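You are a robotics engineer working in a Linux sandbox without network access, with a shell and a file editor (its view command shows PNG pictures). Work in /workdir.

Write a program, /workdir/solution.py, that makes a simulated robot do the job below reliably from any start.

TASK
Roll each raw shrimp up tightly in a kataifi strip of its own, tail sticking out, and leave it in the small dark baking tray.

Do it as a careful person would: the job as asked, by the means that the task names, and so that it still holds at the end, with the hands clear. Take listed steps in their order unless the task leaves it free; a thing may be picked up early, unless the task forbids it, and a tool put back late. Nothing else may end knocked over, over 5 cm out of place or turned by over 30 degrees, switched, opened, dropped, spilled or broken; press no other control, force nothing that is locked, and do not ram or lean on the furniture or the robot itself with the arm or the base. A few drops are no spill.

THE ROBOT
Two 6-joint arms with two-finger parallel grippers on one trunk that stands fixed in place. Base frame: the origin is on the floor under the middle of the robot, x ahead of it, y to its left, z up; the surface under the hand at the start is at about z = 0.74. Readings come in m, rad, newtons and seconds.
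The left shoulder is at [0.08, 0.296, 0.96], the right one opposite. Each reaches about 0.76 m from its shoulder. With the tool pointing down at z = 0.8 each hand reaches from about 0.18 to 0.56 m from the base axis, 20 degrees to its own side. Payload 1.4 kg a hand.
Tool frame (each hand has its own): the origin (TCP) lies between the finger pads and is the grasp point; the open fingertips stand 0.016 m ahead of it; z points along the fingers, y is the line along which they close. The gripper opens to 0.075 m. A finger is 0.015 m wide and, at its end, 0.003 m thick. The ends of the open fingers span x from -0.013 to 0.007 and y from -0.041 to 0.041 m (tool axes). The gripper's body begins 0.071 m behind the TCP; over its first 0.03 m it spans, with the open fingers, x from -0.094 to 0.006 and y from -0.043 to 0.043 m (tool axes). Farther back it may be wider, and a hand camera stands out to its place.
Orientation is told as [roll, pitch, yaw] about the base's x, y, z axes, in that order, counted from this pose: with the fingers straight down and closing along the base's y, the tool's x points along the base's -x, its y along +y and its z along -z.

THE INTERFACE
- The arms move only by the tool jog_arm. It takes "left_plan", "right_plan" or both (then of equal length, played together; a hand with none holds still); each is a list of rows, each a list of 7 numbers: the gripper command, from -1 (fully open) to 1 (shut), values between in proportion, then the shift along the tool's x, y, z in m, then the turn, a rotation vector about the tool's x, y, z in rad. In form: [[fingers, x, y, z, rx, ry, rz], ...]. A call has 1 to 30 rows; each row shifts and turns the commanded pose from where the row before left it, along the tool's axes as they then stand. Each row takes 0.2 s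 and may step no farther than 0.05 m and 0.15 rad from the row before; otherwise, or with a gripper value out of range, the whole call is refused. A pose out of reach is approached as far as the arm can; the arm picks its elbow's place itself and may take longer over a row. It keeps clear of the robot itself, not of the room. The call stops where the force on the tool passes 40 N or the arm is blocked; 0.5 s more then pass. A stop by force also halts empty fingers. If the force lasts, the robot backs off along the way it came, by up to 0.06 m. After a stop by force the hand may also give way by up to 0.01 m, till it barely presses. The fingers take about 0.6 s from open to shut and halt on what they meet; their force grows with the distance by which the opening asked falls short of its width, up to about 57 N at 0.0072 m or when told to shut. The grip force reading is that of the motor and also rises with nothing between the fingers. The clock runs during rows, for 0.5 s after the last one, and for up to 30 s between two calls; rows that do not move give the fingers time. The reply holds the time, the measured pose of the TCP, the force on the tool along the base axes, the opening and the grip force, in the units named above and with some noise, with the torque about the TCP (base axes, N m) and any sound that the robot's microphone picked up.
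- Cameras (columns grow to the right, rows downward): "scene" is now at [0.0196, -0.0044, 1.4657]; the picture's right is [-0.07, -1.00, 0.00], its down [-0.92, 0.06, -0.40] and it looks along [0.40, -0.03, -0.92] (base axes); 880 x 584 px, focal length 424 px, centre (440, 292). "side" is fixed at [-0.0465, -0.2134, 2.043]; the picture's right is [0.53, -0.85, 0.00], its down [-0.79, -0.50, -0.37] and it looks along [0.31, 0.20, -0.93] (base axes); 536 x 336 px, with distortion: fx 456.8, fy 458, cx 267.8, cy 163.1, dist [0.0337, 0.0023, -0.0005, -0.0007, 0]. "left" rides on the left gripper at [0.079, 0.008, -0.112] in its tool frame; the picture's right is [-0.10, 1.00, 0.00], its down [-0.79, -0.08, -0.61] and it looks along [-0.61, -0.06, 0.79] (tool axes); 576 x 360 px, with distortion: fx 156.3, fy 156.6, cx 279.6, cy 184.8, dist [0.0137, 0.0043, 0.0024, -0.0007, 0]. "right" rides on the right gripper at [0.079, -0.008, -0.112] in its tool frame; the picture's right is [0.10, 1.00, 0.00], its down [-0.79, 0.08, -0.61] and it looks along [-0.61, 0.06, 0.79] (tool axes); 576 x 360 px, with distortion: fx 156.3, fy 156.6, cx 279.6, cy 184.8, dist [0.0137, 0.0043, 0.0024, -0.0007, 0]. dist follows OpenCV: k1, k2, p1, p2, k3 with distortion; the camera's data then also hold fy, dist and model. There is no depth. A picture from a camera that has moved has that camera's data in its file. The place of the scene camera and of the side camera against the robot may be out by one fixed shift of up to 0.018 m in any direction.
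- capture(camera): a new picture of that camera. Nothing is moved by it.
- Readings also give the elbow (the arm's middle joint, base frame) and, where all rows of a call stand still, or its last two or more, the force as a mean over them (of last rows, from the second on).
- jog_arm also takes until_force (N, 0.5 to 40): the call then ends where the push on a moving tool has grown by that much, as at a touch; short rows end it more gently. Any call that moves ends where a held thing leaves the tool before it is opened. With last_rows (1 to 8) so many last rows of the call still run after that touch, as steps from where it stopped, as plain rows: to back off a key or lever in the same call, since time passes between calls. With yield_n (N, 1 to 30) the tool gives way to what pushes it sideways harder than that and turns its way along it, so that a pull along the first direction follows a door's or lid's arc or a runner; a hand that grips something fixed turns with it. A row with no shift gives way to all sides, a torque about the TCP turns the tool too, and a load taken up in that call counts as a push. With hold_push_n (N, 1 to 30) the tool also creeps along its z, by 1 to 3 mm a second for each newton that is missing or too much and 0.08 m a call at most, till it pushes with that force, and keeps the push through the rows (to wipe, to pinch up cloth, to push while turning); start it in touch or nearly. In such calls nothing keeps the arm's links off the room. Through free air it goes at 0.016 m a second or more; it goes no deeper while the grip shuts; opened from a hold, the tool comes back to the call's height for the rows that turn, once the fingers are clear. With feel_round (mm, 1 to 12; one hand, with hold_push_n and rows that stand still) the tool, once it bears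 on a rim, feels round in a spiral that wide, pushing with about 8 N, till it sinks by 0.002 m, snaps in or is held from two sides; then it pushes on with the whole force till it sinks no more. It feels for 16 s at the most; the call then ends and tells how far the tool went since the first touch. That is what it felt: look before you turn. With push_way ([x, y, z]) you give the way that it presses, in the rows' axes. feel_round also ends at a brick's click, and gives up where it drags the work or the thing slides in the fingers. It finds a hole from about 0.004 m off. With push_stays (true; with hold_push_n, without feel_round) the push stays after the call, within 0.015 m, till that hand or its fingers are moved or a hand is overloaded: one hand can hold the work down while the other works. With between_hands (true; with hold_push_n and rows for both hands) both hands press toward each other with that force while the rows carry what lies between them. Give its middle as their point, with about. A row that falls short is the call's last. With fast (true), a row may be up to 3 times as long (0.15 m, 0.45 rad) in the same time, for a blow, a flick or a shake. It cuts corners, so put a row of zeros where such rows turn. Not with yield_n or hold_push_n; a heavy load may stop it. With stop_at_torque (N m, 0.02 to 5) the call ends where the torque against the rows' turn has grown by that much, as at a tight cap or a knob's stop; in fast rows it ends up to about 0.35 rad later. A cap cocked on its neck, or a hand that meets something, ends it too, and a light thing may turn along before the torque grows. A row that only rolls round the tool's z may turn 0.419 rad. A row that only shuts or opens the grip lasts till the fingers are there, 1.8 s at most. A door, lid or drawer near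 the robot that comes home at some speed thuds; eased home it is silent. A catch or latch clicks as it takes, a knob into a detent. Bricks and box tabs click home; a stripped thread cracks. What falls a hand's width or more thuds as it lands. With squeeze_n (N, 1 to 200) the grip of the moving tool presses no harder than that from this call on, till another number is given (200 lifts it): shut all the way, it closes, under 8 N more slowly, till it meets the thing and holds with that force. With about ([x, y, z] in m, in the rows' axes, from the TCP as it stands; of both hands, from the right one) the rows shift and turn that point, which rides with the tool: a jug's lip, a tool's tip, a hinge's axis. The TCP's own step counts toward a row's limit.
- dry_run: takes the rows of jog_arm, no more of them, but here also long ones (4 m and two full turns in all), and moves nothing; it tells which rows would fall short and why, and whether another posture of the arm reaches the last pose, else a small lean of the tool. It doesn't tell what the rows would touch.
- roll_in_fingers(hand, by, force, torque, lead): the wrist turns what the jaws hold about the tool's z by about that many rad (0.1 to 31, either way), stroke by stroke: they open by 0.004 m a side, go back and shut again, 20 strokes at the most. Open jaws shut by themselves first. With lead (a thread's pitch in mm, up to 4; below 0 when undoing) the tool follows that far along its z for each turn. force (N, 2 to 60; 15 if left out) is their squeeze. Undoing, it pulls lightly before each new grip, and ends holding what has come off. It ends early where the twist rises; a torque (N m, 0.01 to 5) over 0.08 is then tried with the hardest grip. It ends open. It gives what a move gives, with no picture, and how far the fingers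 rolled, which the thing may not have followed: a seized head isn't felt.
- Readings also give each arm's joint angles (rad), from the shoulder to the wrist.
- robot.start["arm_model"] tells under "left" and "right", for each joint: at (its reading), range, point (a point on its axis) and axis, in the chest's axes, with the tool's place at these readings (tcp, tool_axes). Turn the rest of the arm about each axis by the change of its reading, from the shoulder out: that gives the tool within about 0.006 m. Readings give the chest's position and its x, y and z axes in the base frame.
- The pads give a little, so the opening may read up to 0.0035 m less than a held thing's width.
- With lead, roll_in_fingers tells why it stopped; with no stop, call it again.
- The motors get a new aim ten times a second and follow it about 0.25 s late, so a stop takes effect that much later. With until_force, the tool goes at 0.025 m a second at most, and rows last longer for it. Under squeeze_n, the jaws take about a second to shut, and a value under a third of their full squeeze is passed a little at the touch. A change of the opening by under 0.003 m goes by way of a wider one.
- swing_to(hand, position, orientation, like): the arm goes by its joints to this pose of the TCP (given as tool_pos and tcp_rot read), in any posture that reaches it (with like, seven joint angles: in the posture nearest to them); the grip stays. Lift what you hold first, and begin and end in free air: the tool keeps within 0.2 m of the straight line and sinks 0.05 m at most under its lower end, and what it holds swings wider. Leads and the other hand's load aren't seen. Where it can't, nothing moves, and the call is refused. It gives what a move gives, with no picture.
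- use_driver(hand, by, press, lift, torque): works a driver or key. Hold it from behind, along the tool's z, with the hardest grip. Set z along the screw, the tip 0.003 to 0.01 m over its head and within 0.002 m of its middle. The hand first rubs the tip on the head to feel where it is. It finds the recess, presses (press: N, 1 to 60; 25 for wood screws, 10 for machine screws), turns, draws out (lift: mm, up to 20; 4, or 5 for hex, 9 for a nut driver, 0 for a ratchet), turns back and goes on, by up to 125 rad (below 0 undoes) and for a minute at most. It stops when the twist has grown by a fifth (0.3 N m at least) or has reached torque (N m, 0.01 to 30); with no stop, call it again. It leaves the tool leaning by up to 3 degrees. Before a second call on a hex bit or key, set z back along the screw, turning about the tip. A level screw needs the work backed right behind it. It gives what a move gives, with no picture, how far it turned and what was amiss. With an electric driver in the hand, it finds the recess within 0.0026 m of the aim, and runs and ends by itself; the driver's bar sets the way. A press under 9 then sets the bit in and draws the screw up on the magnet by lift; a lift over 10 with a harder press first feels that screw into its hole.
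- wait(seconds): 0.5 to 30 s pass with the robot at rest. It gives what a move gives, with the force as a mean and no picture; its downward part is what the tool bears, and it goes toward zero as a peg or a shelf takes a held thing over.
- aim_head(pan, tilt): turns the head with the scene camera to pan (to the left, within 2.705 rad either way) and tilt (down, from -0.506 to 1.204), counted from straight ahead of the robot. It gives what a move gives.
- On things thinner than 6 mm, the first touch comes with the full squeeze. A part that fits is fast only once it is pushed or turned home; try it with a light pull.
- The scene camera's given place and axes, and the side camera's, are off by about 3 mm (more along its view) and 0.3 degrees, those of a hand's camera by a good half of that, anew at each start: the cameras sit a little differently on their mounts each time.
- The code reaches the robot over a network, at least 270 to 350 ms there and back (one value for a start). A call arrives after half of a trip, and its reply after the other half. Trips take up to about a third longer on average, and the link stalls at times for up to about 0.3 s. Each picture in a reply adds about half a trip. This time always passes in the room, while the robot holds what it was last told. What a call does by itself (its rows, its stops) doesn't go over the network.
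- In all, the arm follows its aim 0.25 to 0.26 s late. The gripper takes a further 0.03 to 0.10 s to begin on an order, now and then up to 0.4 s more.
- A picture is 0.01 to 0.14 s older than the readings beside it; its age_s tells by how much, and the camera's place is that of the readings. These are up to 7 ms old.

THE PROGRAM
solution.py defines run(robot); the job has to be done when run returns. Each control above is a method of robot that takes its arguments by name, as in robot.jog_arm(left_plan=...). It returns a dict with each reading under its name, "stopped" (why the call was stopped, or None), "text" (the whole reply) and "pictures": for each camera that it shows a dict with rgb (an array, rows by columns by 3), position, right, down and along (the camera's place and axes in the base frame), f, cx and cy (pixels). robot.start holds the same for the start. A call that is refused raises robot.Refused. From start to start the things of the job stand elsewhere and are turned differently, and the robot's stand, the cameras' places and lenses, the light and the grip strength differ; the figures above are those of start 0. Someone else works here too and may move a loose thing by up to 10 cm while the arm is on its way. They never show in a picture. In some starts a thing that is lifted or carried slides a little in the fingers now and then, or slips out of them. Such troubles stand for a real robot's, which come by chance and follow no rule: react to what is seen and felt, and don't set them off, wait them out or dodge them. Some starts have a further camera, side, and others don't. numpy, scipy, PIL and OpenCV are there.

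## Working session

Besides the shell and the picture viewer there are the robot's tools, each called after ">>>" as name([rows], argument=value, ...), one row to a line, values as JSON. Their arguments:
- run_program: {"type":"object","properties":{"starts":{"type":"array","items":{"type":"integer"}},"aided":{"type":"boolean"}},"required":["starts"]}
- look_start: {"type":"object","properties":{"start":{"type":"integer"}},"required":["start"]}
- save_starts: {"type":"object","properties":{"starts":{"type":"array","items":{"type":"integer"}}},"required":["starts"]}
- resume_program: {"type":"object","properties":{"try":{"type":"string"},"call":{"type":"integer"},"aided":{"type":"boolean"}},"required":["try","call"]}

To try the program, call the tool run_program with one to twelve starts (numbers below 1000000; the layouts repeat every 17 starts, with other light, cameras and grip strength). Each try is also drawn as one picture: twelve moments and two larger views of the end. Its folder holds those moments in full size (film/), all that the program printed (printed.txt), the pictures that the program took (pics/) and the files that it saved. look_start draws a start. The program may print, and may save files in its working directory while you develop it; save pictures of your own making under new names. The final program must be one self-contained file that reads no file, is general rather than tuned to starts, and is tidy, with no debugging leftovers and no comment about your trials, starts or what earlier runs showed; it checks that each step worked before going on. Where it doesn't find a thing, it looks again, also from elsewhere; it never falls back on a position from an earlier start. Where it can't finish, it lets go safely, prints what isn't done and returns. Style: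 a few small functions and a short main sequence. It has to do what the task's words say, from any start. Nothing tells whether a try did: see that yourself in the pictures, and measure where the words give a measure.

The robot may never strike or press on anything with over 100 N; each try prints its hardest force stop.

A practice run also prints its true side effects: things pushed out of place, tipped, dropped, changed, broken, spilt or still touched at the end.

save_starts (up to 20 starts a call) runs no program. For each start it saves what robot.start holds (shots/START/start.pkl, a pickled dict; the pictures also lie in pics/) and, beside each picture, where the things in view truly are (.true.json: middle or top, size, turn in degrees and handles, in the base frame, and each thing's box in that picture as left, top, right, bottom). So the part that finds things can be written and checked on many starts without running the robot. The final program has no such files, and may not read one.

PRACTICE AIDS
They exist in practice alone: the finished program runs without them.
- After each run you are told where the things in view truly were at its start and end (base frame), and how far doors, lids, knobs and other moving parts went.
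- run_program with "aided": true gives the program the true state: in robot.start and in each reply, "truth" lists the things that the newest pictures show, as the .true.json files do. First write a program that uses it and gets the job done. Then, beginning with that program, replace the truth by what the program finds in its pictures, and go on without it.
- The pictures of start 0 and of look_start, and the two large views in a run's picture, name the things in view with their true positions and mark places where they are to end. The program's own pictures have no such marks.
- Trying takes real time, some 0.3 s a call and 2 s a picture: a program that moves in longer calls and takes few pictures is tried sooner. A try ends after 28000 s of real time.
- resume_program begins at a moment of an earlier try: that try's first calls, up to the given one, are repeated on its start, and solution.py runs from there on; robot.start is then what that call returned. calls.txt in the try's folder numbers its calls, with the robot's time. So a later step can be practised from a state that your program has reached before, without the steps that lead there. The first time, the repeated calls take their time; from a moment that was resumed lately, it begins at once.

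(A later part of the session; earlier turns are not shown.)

View /workdir/v/a.png

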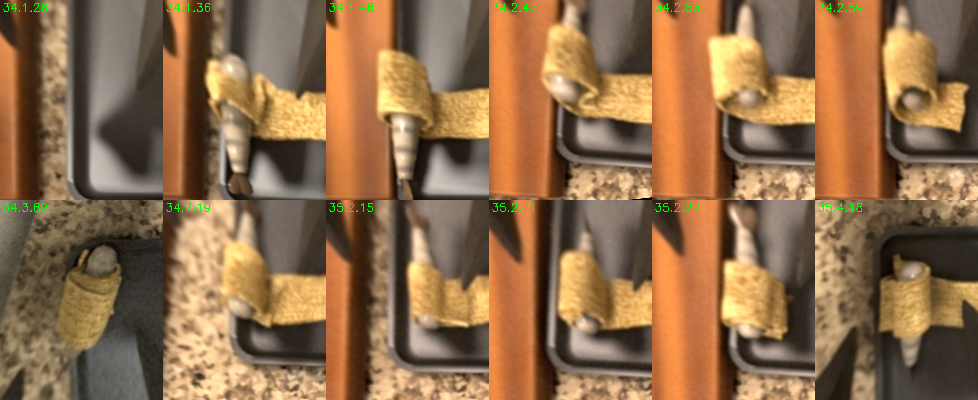

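```bash
cd /workdir/dev; wc -l p*.py dbg.py ds.py; cat b.sh; cat p0_head.py p1_arm.py
```

```text
  190 p0_head.py
  214 p1_arm.py
  170 p2_see.py
  473 p3_roll.py
   22 probe.py
   81 dbg.py
   41 ds.py
 1191 total
cd /workdir/dev; cat p0_head.py p1_arm.py $(ls p2_*.py 2>/dev/null) p3_roll.py dbg.py $(echo $1 | tr , ' ') > ../solution.py; shift; [ -n "$1" ] && python3 fake.py "$@"
"""Roll each shrimp up in its own kataifi strip and leave the rolls in the baking tray."""
from functools import partial

import cv2
import numpy as np
from scipy import ndimage
from scipy.spatial.transform import Rotation

rad = np.radians
UP = np.array([0.0, 0.0, 1.0])
DOWN_POSE = np.diag([-1.0, 1.0, -1.0])
TIP = np.array([-0.003, 0.0, 0.016])       # middle of the fingertips in the tool frame
HAND_CORNERS = np.array([[0.082, 0, -0.112], [0.02, 0, -0.08], [0, 0.04, -0.08], [0, -0.04, -0.08]])   # camera and body
PLATE_EDGE = np.array([0.19, 0.872])       # they keep ahead of this x or above this z
NEAREST_LANE = 0.308                       # least x at which a hand can work in the tray
OPEN = 0.075
WRIST_LAG = np.array([0, 0, 0, 0.45, 0.45, 0.45])          # in rows, behind the big joints
STICTION = rad([0.08, 0.2, 0.15, 0.5, 0.5, 0.5])
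LEAST_ELBOW = rad(28)
ERROR_SPREAD = np.repeat([0.01, 0.06, 0.012, 0.001, 0.003], 3)   # big joints, wrist, base, camera place, camera turn

COUNTER_Z, BOARD_Z = 0.740, 0.762
BOARD_SIZE = np.array([0.26, 0.30])
STRIP_LENGTH, STRIP_WIDTH, STRIP_THICK = 0.23, 0.038, 0.002
SHRIMP_LENGTH, SHRIMP_RADIUS = 0.095, 0.0105
GRIP_TO_HEAD, GRIP_TO_TAIL = 0.0265, 0.0685                # from the thickest part, which the strip goes round
SHRIMP_TINT = np.array([-0.07, -0.105])    # log red/green and log green/blue, against the counter's
STRIP_TINT = np.array([0.02, 0.235, 0.45])  # the same, and log brightness
TRAY_SIZE, TRAY_INSIDE = np.array([0.21, 0.17]), np.array([0.204, 0.164])
TRAY_FLOOR_Z, TRAY_RIM_Z, RIM_WIDTH = 0.744, 0.754, 0.005
SCOOPED_FLAP, PINCHED_FLAP = 0.064, 0.073  # length of strip before the shrimp, by the way its end is taken
FOLD_RADIUS = 0.0135                       # of a shrimp in its first layer
HEAD_TURNS = ((0.0, 1.05), (0.2, 1.0), (-0.2, 1.1), (0.0, 0.9))
GRIP_HEIGHT = 0.006                        # of the fingertips over what a gripped shrimp lies on
CARRY_DEPTH = 0.004                        # of the fingertips past the middle of a carried roll
LEANS, ANY_LEANS, LOOK_TILT = rad([10, 15, 20, 25, 30, 5, 0]), rad(np.arange(-20, 36, 5)), rad(25)
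GENTLE = 4                                 # squeeze on food, N


class Stuck(Exception):
    """A step that cannot be done."""


# ---------------------------------------------------------------- geometry

def turn(vector):
    return Rotation.from_rotvec(vector).as_matrix()


def turn_of(matrix):
    return Rotation.from_matrix(matrix).as_rotvec()


def unit(vector):
    return vector / np.linalg.norm(vector, axis=-1, keepdims=True)


def heading(angle):
    return np.array([np.cos(angle), np.sin(angle), 0.0])


def wrapped(angle, period=2 * np.pi):
    return (angle + period / 2) % period - period / 2


def squared_up(matrix):
    u, _, vt = np.linalg.svd(matrix)
    return u @ vt


def pose(point, yaw, tilt=0.0, lean=0.0):
    """Fingertip place and attitude: tilt leans the hand along its closing line, lean toward its camera."""
    return np.array([*point, yaw, tilt, lean], float)


def raised(place, by):
    return place + np.r_[UP * by, 0, 0, 0]


def attitude(place):
    return Rotation.from_euler("ZXY", [place[3], -place[4], -place[5]]).as_matrix() @ DOWN_POSE


class Frame:
    """A level frame: a point, and a heading along which its first axis runs."""

    def __init__(self, point, yaw):
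        self.point, self.yaw = np.array(point, float), float(yaw)
        self.axes = turn(UP * yaw)

    def at(self, along=0.0, across=0.0, up=0.0):
        return self.point + self.axes @ [along, across, up]

    def local(self, points):
        return (points - self.point) @ self.axes


class View:
    """A picture with the place and the lens of its camera."""

    def __init__(self, picture):
        self.rgb = np.asarray(picture["rgb"], np.float32)
        self.position = np.array(picture["position"], float)
        self.axes = squared_up(np.array([picture["right"], picture["down"], picture["along"]], float).T)
        self.lens = np.array([[picture["f"], 0, picture["cx"]], [0, picture.get("fy", picture["f"]), picture["cy"]],
                              [0, 0, 1]], float)
        self.distortion = np.array(picture.get("dist", np.zeros(5)), float)
        self.white = np.zeros(3)

    def pixels(self, points):
        x, y, z = np.moveaxis((points - self.position) @ self.axes, -1, 0)
        x, y = (np.clip(v / np.maximum(z, 1e-4), -3, 3) for v in (x, y))
        k1, k2, p1, p2, k3 = self.distortion
        r2 = x * x + y * y
        gain = 1 + r2 * (k1 + r2 * (k2 + r2 * k3))
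        x, y = x * gain + 2 * p1 * x * y + p2 * (r2 + 2 * x * x), y * gain + p1 * (r2 + 2 * y * y) + 2 * p2 * x * y
        return np.stack([x, y], -1) * self.lens.diagonal()[:2] + self.lens[:2, 2]

    def rays(self, pixels):
        """Directions through these pixels, in the camera's own axes."""
        flat = cv2.undistortPoints(np.float64(pixels).reshape(-1, 1, 2), self.lens, self.distortion)[:, 0]
        return np.c_[flat, np.ones(len(flat))]

    def colours(self, points):
        """Colours seen at a grid of points; black outside the picture."""
        return cv2.remap(self.rgb, self.pixels(points).astype(np.float32), None, cv2.INTER_LINEAR)

    def tints(self, points):
        return tint_of(self.colours(points)) - self.white


def tint_of(rgb):
    """Red against green, green against blue, and brightness, as logarithms."""
    return np.log(rgb + 4) @ np.float32([[1, 0, 0], [-1, 1, 1], [0, -1, 0]])


def grid(frame, along, across, cell):
    """Points of a level grid in this frame, between the given bounds."""
    a, b = np.meshgrid(np.arange(*along, cell), np.arange(*across, cell), indexing="ij")
    return frame.point + a[..., None] * frame.axes[:, 0] + b[..., None] * frame.axes[:, 1]


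def board_corners(board, margin=0.0):
    return np.array([board.at(*(BOARD_SIZE / 2 + margin) * signs) for signs in ((-1, -1), (1, -1), (1, 1), (-1, 1))])


def board_edges(view, board, reach):
    """Where the wood ends within so many pixels of the board's sides: their numbers, and rays in the camera's axes."""
    wood = view.colours(grid(board, (-0.1, 0.1), (-0.12, 0.12), 0.005)).reshape(-1, 3)
    ratio = np.exp(0.45 * np.percentile(tint_of(wood[wood[:, 0] >= min(40, wood[:, 0].max())])[:, 0], 60))
    picture = cv2.GaussianBlur(view.rgb, (0, 0), 0.7)
    picture = picture[..., 0] - ratio * picture[..., 1]
    corners, steps, sides, pixels = board_corners(board), np.arange(-reach - 5, reach + 5.1, 0.5), [], [np.zeros((0, 2))]
    for side, (start, end) in enumerate(zip(corners, np.roll(corners, -1, 0))):
        if np.cross(end - start, view.position - start)[2] < -0.001:
            continue                       # seen from outside, the board's flank blurs its edge
        line = view.pixels(start + np.linspace(0.04, 0.96, 60)[:, None] * (end - start))
        outward = unit(np.gradient(line, axis=0) + 1e-9) @ [[0, 1], [-1, 0]]
        spots = line[:, None] + steps[:, None] * outward[:, None]
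        red = ndimage.map_coordinates(picture, spots[..., ::-1].transpose(2, 0, 1), order=1, cval=np.nan)
        spans = np.lib.stride_tricks.sliding_window_view(red, 21, axis=1)
        inner, outer = spans[..., 2:8].mean(2), spans[..., 13:].mean(2)
        beyond = np.fmax.accumulate(outer[:, ::-1], axis=1)[:, ::-1]
        drop = np.nan_to_num(inner - np.clip(outer + beyond, 0, None) + (spans[..., 9] - spans[..., 11]) / 2)
        for row, best in enumerate(drop.argmax(1)):
            high, low = inner[row, best], outer[row, best]
            if drop[row, best] > 8 and high > 8 and low < 0.25 * high and beyond[row, best] < 0.5 * high:
                past = np.clip((spans[row, best, 5:16] - low) / (high - low), 0, 1).sum() - 5.5
                sides.append(side)
                pixels.append(spots[row, best + 10][None] + 0.5 * past * outward[row])
    return np.array(sides, int), unit(view.rays(np.vstack(pixels))) if sides else np.zeros((0, 3))


def edge_misses(position, axes, sides, rays, board):
    """The angles by which these rays of a camera pass their sides of the board."""
    corners = board_corners(board) - position
    return np.sum(rays @ axes.T * unit(np.cross(np.roll(corners, -1, 0), corners))[sides], axis=1)


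def robust_fit(misses, values, spread, scales):
    """The values that make most misses small; spread tells how far from zero each is expected."""
    for scale in scales:
        now = misses(values)
        slopes = np.array([misses(values + 1e-6 * e) - now for e in np.eye(len(values))]).T / 1e-6
        weights = 1 / (1 + (now / scale) ** 2) ** 2 / 0.025 ** 2
        values = values - np.linalg.solve(slopes.T @ (slopes * weights[:, None]) + np.diag(spread ** -2.0),
                                          slopes.T @ (weights * now) + values / spread ** 2)
    return values


# ---------------------------------------------------------------- the arms

class Arm:
    """One arm, steered by where its fingertips truly are."""

    def __init__(self, robot, name):
        self.robot, self.name = robot, name
        self.side = 1 if name == "left" else -1
        model, chest = robot.start["arm_model"][name], np.array(robot.start["chest position"])
        self.used = np.linalg.norm(model["axis"], axis=1) > 0.5
        self.zero, self.limits, self.axes = (np.array(model[k])[self.used] for k in ("at", "range", "axis"))
        self.pivots = np.array(model["point"])[self.used] + chest
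        self.tool = np.array(model["tcp"]) + chest, squared_up(np.array(model["tool_axes"]).T)
        self.lever = self.forward(np.array([0, 0.4, 1.5, 1.24, 1.57, 0]))[2][:3, 3:]
        self.error = np.zeros(15)          # true minus read, in the order of ERROR_SPREAD
        self.sightings = []                # joint angles, with the board's outline as seen from there
        self.sag = np.zeros(6)             # commanded minus reached joint angles
        self.opening = OPEN
        self.white = np.zeros(3)
        self.read(robot.start)
        self.restart()
        view, (point, axes) = View(robot.start["pictures"][name]), self.aim
        self.mount = axes.T @ (view.position - point), axes.T @ view.axes

    def read(self, reply):
        self.reply, self.width = reply, reply[self.name + "_width"]
        axes = Rotation.from_euler("xyz", reply[self.name + "_tcp_rot"]).as_matrix() @ DOWN_POSE
        self.joints = self.inverse(reply[self.name + "_tool_pos"], axes,
                                   np.array(reply[self.name + "_joint angles"])[self.used], 0)[0]

    def restart(self):
        """Go on from the measured pose, which a stop makes the commanded one."""
        self.aim = self.forward(self.joints)[:2]
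        self.goal, self.going = self.joints, np.zeros(6)
        self.place = self.true_place(self.joints)

    def forward(self, joints):
        """TCP, tool axes and Jacobian at these joint angles."""
        axes, shift, hinges, pivots = np.eye(3), np.zeros(3), [], []
        for axis, pivot, step in zip(self.axes, self.pivots, turn(unit(self.axes) * (joints - self.zero)[:, None])):
            hinges.append(axes @ axis)
            pivots.append(axes @ pivot + shift)
            axes = axes @ step
            shift = pivots[-1] - axes @ pivot
        point = axes @ self.tool[0] + shift
        return point, axes @ self.tool[1], np.c_[np.cross(hinges, point - pivots), hinges].T

    def inverse(self, point, axes, joints, margin):
        """Joint angles for a TCP pose, this far inside their limits, and by how much they miss it."""
        weight = np.repeat([1.0, 0.2], 3)
        for _ in range(30):
            here, turned, jacobian = self.forward(joints)
            miss = weight * np.r_[point - here, turn_of(axes @ turned.T)]
            if np.linalg.norm(miss) < 1e-5:
                break
            jacobian = jacobian * weight[:, None]
            step = np.linalg.solve(jacobian.T @ jacobian + 1e-5 * np.eye(6), jacobian.T @ miss)
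            joints = joints + step * min(1.0, 0.3 / np.abs(step).max())
            if margin:
                joints = np.clip(joints, self.limits[:, 0] + margin, self.limits[:, 1] - margin)
                joints[2] = max(joints[2], LEAST_ELBOW)
        return joints, np.linalg.norm(miss)

    def solve(self, place, seed=None):
        """Joint readings that bring the fingertips to this pose, and by how much they miss it."""
        if seed is None:
            swing = -self.side * np.arctan2(*(place[:3] - self.pivots[0])[1::-1])
            seed = np.array([swing, 0.6, 1.5, 0.9, 1.5, wrapped(self.side * place[3] + swing)])
        axes, offset = attitude(place), self.error[:6]
        joints, miss = self.inverse(place[:3] - axes @ TIP - self.base_shift(self.error), axes, seed + offset, 0.1)
        return joints - offset, miss

    def reaches(self, *places):
        """Whether the arm gets to all these poses and keeps its hand off the robot's own plate."""
        for place in places:
            joints, miss = self.solve(place)
            point, axes, _ = self.forward(joints)
            if miss > 5e-4 or np.any(np.all((point + HAND_CORNERS @ axes.T)[:, ::2] < PLATE_EDGE, axis=1)):
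                return False
        return True

    def least_lean(self, *places, leans=LEANS):
        """The least lean with which all these poses are reached, or None."""
        return next((lean for lean in leans if self.reaches(*(np.r_[place[:5], lean] for place in places))), None)

    def base_shift(self, error):
        """Wrist errors turn the hand but hardly shift the fingertips while they point down; this makes up for it."""
        return error[6:9] - self.lever @ error[3:6]

    def true_tool(self, joints, error):
        point, axes, _ = self.forward(joints + error[:6])
        return point + self.base_shift(error), axes

    def true_camera(self, joints, error):
        point, axes = self.true_tool(joints, error)
        return point + axes @ (self.mount[0] + error[9:12]), axes @ turn(error[12:]) @ self.mount[1]

    def true_place(self, joints):
        point, axes = self.true_tool(joints, self.error)
        yaw, tilt, lean = Rotation.from_matrix(axes @ DOWN_POSE).as_euler("ZXY")
        expected = self.side * (joints[5] - joints[0])
        return pose(point + axes @ TIP, expected + wrapped(yaw - expected), -tilt, -lean)

    def rows(self, goals, widths, fast):
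        """Rows that lead each joint by its lag and friction, so that the fingertips keep to the path."""
        goals = np.vstack([goals[:1], goals, goals[-1:], goals[-1:]])
        speeds = (goals[1:-1] - goals[:-2]) * 0.5 if fast else (goals[2:] - goals[:-2]) / 2
        goals = goals[1:-1] if fast else (goals[2:] + 4 * goals[1:-1] + goals[:-2]) / 6
        rows = []
        for goal, speed, width in zip(goals, speeds, widths + widths[-1:]):
            self.going = np.clip(self.going + speed / STICTION, -1, 1)
            point, axes, _ = self.forward(goal + WRIST_LAG * speed + STICTION * self.going + self.sag)
            shift, swing = self.aim[1].T @ (point - self.aim[0]), turn_of(self.aim[1].T @ axes)
            parts = int(max(np.linalg.norm(shift) / 0.049, np.linalg.norm(swing) / 0.148) / (3 if fast else 1)) + 1
            for part in range(parts):
                piece = turn(swing * part / parts).T @ shift / parts
                rows.append([float(1 - 2 * width / OPEN), *map(float, piece), *map(float, swing / parts)])
            self.aim = point, axes
        return rows

    def play(self, rows, **options):
        self.read(self.robot.jog_arm(**{self.name + "_plan": rows}, **options))
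        if self.reply["stopped"] or "short" in self.reply["text"]:
            note("STOP", self.name, (self.reply["stopped"] or "")[:90], [l[60:190] for l in self.reply["text"].split("\n") if "short" in l]) #DBG
            self.restart()
            return False
        return True

    def follow(self, goals, widths, free, fast=False):
        """Play these joint goals and openings, one for each row. True if nothing stopped the arm."""
        self.goal, self.opening, first = goals[-1], widths[-1], 0
        while first < len(goals) - 1:
            count, before = 28, (self.aim, self.going)
            while len(rows := self.rows(goals[first:first + count + 1], widths[first:first + count + 1], fast)) > 30:
                count, (self.aim, self.going) = count - 1, before
            if not self.play(rows, fast=fast):
                return False
            first += count
        if free:
            self.sag += 0.25 * np.clip(self.goal - self.joints, -0.02, 0.02)
        return True

    def move(self, *places, opening=None, step=0.02, swing=0.07, free=False, fast=False):
        """Move along straight legs through these poses; an opening of 0 keeps the grip shut."""
        goals, widths = [self.goal], [self.opening]
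        openings, steps = (np.broadcast_to(v, len(places)) for v in (self.opening if opening is None else opening, step))
        for place, width, step in zip(places, openings, steps):
            leg, before = place - self.place, widths[-1]
            leg[3] = wrapped(leg[3])
            count = int(np.ceil(max(np.linalg.norm(leg[:3]) / step, np.linalg.norm(leg[3:]) / swing, 1e-9)))
            for share in np.arange(1, count + 1) / count:
                goals.append(self.solve(self.place + share * leg, goals[-1])[0])
                widths.append(before + share * (width - before) if before else width)
            self.place = place
        return self.follow(np.array(goals), widths, free, fast)

    def travel(self, place, opening=None, step=0.04):
        """Go to a pose through free air, by the joints."""
        goal = self.solve(place)[0]
        count = int(max(np.abs(goal - self.goal).max() / 0.11, np.linalg.norm((place - self.place)[:3]) / step)) + 2
        self.place = place
        return self.follow(np.linspace(self.goal, goal, count + 1),
                           [self.opening if opening is None else opening] * (count + 1), True)

    def feel(self, place):
        """Lower the fingers in small steps onto the surface expected at this pose. Returns the surface's height."""
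        place = raised(place, self.corner(place) + 0.009)
        self.move(place, free=True)
        idle = self.reply[self.name + "_wrist_force"][2]
        for depth in np.arange(0.002, 0.03, 0.002):
            if not self.move(raised(place, -depth)) or self.reply[self.name + "_wrist_force"][2] > idle + 7:
                break
        return self.true_place(self.joints)[2] - self.corner(place)

    def corner(self, place):
        """How far the lowest corner of a finger lies under the middle of the fingertips."""
        return self.opening / 2 * abs(np.sin(place[4])) + 0.0075 * abs(np.sin(place[5]))

    def grip(self, opening, force=200):
        """Set the opening; 0 shuts with this force. Returns the width reached."""
        self.opening = opening
        self.play([[1 - 2 * opening / OPEN] + [0.0] * 6] * 2, squeeze_n=force)
        return self.width

    def holds(self):
        return self.opening == 0 and self.width > 0.015

    def look(self):
        """A new view from the hand's camera, put at the place where that camera truly is."""
        view = View(self.robot.capture(camera=self.name)["pictures"][self.name])
        axes = view.axes @ self.mount[1].T
        self.joints = self.inverse(view.position - axes @ self.mount[0], axes, self.joints, 0)[0]
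        view.position, view.axes = self.true_camera(self.joints, self.error)
        view.white = self.white
        return view

    def learn_from(self, view, board):
        """Refit the arm's errors to all its views of the board. Returns how many edge points of this view fit."""
        self.sightings.append((self.joints, view))
        for reach in (35, 15, 8, 4) if len(self.sightings) < 4 else (10, 4):
            edges = []
            for joints, seen in self.sightings:
                seen.position, seen.axes = self.true_camera(joints, self.error)
                edges.append((joints, board_edges(seen, board, reach)))

            def misses(error):
                return np.concatenate([edge_misses(*self.true_camera(j, error), *found, board) for j, found in edges])

            self.error = robust_fit(misses, self.error, ERROR_SPREAD, np.geomspace(reach / 150, reach / 600, 4))
        self.place = self.true_place(self.goal)
        view.position, view.axes = self.true_camera(self.joints, self.error)
        return np.sum(np.abs(edge_misses(view.position, view.axes, *edges[-1][1], board)) < 0.012)
```

```bash
cd /workdir/dev; cat p2_see.py
```

```text
# ---------------------------------------------------------------- seeing

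def woodiness(tint):
    return np.clip(tint[..., 0] / 0.15, 0, 1)


def yellowness(tint):
    redder = tint[..., 0] - 0.36 * tint[..., 1]
    return np.clip(tint[..., 1] / 0.14 - 0.25, 0, 1) * np.clip(0.9 - redder / 0.09, 0, 1) * (redder > -0.2)


def darkness(tint):
    return np.clip(-(tint[..., 0] + tint[..., 1]) / 0.25, 0, 1) * (tint[..., 0] > -0.3)


def greyness(tint):
    distance = np.linalg.norm((tint[..., :2] - SHRIMP_TINT) / [0.07, 0.085], axis=-1)
    return np.exp(-distance ** 4) * np.clip(tint[..., 2] / 0.4 + 3, 0, 1)


def box_outline(size, along, across):
    return np.maximum(np.abs(along) - size[0] / 2, np.abs(across) - size[1] / 2)


def shrimp_outline(along, across):
    radius = np.interp(along, [-0.053, -0.03, -0.005, 0.017], [0.0055, 0.008, 0.0102, 0.0097])
    return np.maximum(np.hypot(np.maximum(along - 0.017, 0), across) - radius, -0.053 - along)


def matches(values, points, outline, half, band, angles):
    """Places where the values are high inside an outline and low in a band round it: (score, frame), best first."""
    cell = np.linalg.norm(points[1, 0] - points[0, 0])
    steps = np.arange(-int(half / cell), int(half / cell) + 1) * cell
    offsets = steps[:, None, None] * unit(points[1, 0] - points[0, 0]) + steps[None, :, None] * unit(points[0, 1] - points[0, 0])
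    scores = []
    for angle in angles:
        distance = outline(offsets @ heading(angle), offsets @ heading(angle + np.pi / 2))
        inside = np.clip(0.5 - distance / cell, 0, 1)
        outside = np.clip(0.5 - (distance - band) / cell, 0, 1) - inside
        scores.append(cv2.filter2D(np.float32(values), -1, np.float32(inside / inside.sum() - outside / outside.sum())))
    best, turns = np.max(scores, 0), np.argmax(scores, 0)
    peaks = np.argwhere(best == ndimage.maximum_filter(best, int(0.06 / cell)))
    return sorted(((best[i, j], Frame(points[i, j], angles[turns[i, j]])) for i, j in peaks), key=lambda match: -match[0])


def granite_tint(view, board):
    """The colour of the counter beside the board, against which all tints of this camera are told."""
    points = grid(Frame(board.at(up=COUNTER_Z - BOARD_Z), board.yaw), (-0.16, 0.13), (-0.19, 0.19), 0.002)
    colours = view.colours(points)[box_outline(BOARD_SIZE, *board.local(points).transpose(2, 0, 1)[:2]) > 0.015]
    return np.median(tint_of(colours[colours.sum(1) > 30]), 0)


def find_board(view):
    """The board's top. The camera's height is put right by the board's known size."""
    points = grid(Frame(UP * BOARD_Z, 0), (0.17, 0.75), (-0.45, 0.45), 0.004)
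    view.white = np.median(tint_of(view.colours(points[20:110, 15:-15])), (0, 1))
    score, board = matches(woodiness(view.tints(points)), points, partial(box_outline, BOARD_SIZE), 0.22, 0.02,
                           rad(np.arange(-30, 31, 2)))[0]
    if score < 0.35:
        return None
    for reach in (8, 3):
        sides, rays = board_edges(view, board, reach)

        def misses(change):
            moved = Frame(board.point + change[:3], board.yaw + change[3])
            return 3 * edge_misses(view.position, view.axes, sides, rays, moved)

        change = robust_fit(misses, np.zeros(4), np.array([0.02, 0.02, 0.012, 0.1]), np.geomspace(0.05, 0.01, 4))
        board = Frame(board.point + change[:3] * [1, 1, 0], board.yaw + change[3])
        view.position[2] -= change[2]
    view.white = granite_tint(view, board)
    return board


def find_strips(view, board):
    """The middle of each strip that lies flat on the board, heading away from the robot."""
    points = grid(board, (-0.19, 0.17), (-0.17, 0.17), 0.0015)
    found = matches(yellowness(view.tints(points)), points, partial(box_outline, (STRIP_LENGTH, STRIP_WIDTH)), 0.135, 0.012,
                    board.yaw + rad(np.arange(-12, 12.1, 0.5)))
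    return [strip for score, strip in found[:2] if score > 0.5]


def find_tray(view, board):
    points = grid(Frame(board.point * [1, 1, 0] + [0, 0, TRAY_RIM_Z], 0), (-0.3, 0.3), (-0.56, -0.1), 0.002)
    tint = view.tints(points)
    score, tray = matches(darkness(tint), points, partial(box_outline, TRAY_SIZE), 0.15, 0.015, rad(np.arange(-40, 41, 2)))[0]
    return Frame([*tray.point[:2], TRAY_FLOOR_Z], tray.yaw) if score > 0.35 else None


def find_shrimps(view, around, size, cell, angles):
    """Bare shrimps near this point of a floor, clearest first: frames under their thickest part that point to the head."""
    points = grid(Frame(around + UP * SHRIMP_RADIUS, 0), (-size[0], size[0]), (-size[1], size[1]), cell)
    found = matches(greyness(view.tints(points)), points, shrimp_outline, 0.065, 0.007, angles)
    return [(score, Frame(shrimp.at(up=-SHRIMP_RADIUS), shrimp.yaw)) for score, shrimp in found if score > 0.1]


def strip_white(view, strips):
    """The counter's tint for this camera, told from the strips that it sees."""
    colours = np.concatenate([view.colours(grid(strip, (-0.09, 0.09), (-0.01, 0.01), 0.002)).reshape(-1, 3) for strip in strips])
    colours = colours[colours.sum(1) > 0.5 * np.percentile(colours.sum(1), 90)]
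    return np.median(tint_of(colours), 0) - STRIP_TINT


def end_outline(along, across):
    return np.maximum(np.abs(across) - STRIP_WIDTH / 2, -along)


def find_shrimp(view, near, swing=180):
    """The bare shrimp that lies close to this frame and points its way within so many degrees, or None."""
    found = find_shrimps(view, near.point, (0.075, 0.075), 0.0015, near.yaw + rad(np.arange(-swing, swing, 3)))
    return found[0][1] if found and found[0][0] > 0.35 else None


def find_bare_shrimps(view, board):
    """Shrimps on the board or on the counter to its left, each with how clearly it shows."""
    middle, size = np.array([0.46, board.point[1] + 0.16, COUNTER_Z + 0.003]), np.array([0.29, 0.34])
    found = [(score, shrimp) for score, shrimp in find_shrimps(view, middle, size, 0.002, rad(np.arange(0, 360, 5)))
             if score > 0.5 and np.all(np.abs(shrimp.point - middle)[:2] < size - 0.03)]
    for _, shrimp in found:
        if box_outline(BOARD_SIZE, *board.local(shrimp.point)[:2]) < 0.005:
            shrimp.point += (view.position - shrimp.point) * (BOARD_Z - middle[2]) / (view.position[2] - middle[2])
    return found


def find_end(view, lane):
    """The lane, moved to where the end of its strip lies, or None."""
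    points = grid(Frame(lane.at(up=STRIP_THICK), lane.yaw), (-0.07, 0.07), (-0.06, 0.06), 0.001)
    found = matches(yellowness(view.tints(points)), points, end_outline, 0.04, 0.008, lane.yaw + rad(np.arange(-6, 7, 2)))
    return next((Lane(end.at(up=-STRIP_THICK), lane.yaw) for score, end in found
                 if score > 0.4 and np.abs(lane.local(end.point)).max() < 0.035), None)


def pastry(view, points):
    """Which of these points show kataifi, and not just its mirror image in the tray."""
    tint = view.tints(points)
    yellow = ndimage.median_filter(yellowness(tint), 3) > 0.45
    return yellow & (tint[..., 2] > np.median(tint[yellow, 2]) - 0.85) if yellow.any() else yellow


def find_roll(view, near, radius):
    """A lane that starts under the wrapped shrimp close to this one, or None. It tells where the strip's free end is."""
    ahead, _, above = near.local(view.position) - UP * radius
    points = grid(Frame(near.at(up=radius), near.yaw), (-0.06, 0.06), (-0.045, 0.045), 0.001)
    sleeve = pastry(view, points)
    back = np.argmax(ndimage.minimum_filter1d(sleeve.sum(1), 9, origin=-4) > 13)
    if not 3 < back < 90 or sleeve[back + 4:back + 24].sum(1).min() < 18:
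        return None
    across = np.average(np.arange(90), weights=sleeve[back + 1:back + 7].sum(0))
    roll = Lane(points[back, int(across)] + near.axes @ [(radius + 0.002) * np.hypot(1, ahead / above), 0, -radius], near.yaw)
    flat = pastry(view, grid(Frame(roll.at(up=STRIP_THICK), near.yaw), (-0.01, 0.19), (-0.07, 0.07), 0.001))
    parts = ndimage.label(ndimage.maximum_filter1d(flat, 11, axis=0))[0] * flat
    strip = parts == np.bincount(parts[:25].ravel(), minlength=2)[1:].argmax() + 1
    end = np.argmax(np.cumsum(np.minimum(strip.sum(1), 32) - 16))
    roll.loose = 0.001 * end - 0.01
    roll.aside = 0.001 * np.average(np.arange(-70, 70), weights=strip[max(end - 20, 0):end + 1].sum(0) + 1e-6)
    return roll


def find_wall(view, wall, middle):
    """The lane that starts at the tray's wall, moved to where the dark rim now is. The tray's middle lies so far across."""
    across, edges = np.clip([middle - 0.09, middle + 0.09], -0.075, 0.075), []
    for yaw in wall.yaw + rad(np.arange(-6, 6.1, 0.5)):
        lane = Frame(wall.at(up=TRAY_RIM_Z - TRAY_FLOOR_Z), yaw)
        tint = view.tints(grid(lane, (-0.03, 0.02), across, 0.0005))
        light = np.average(tint @ [1.5, 1.5, 1], 1, 1.01 - yellowness(tint))
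        drop = np.correlate(light, np.repeat([1, -1], 6) / 6, "valid")
        edges.append((drop.max(), yaw, -0.03 + 0.0005 * (drop.argmax() + 5.5)))
    drop, yaw, along = max(edges)
    Lane.score = drop #DBG2
    return Lane(Frame(wall.point, yaw).at(along + RIM_WIDTH), yaw) if drop > 0.12 else None
```

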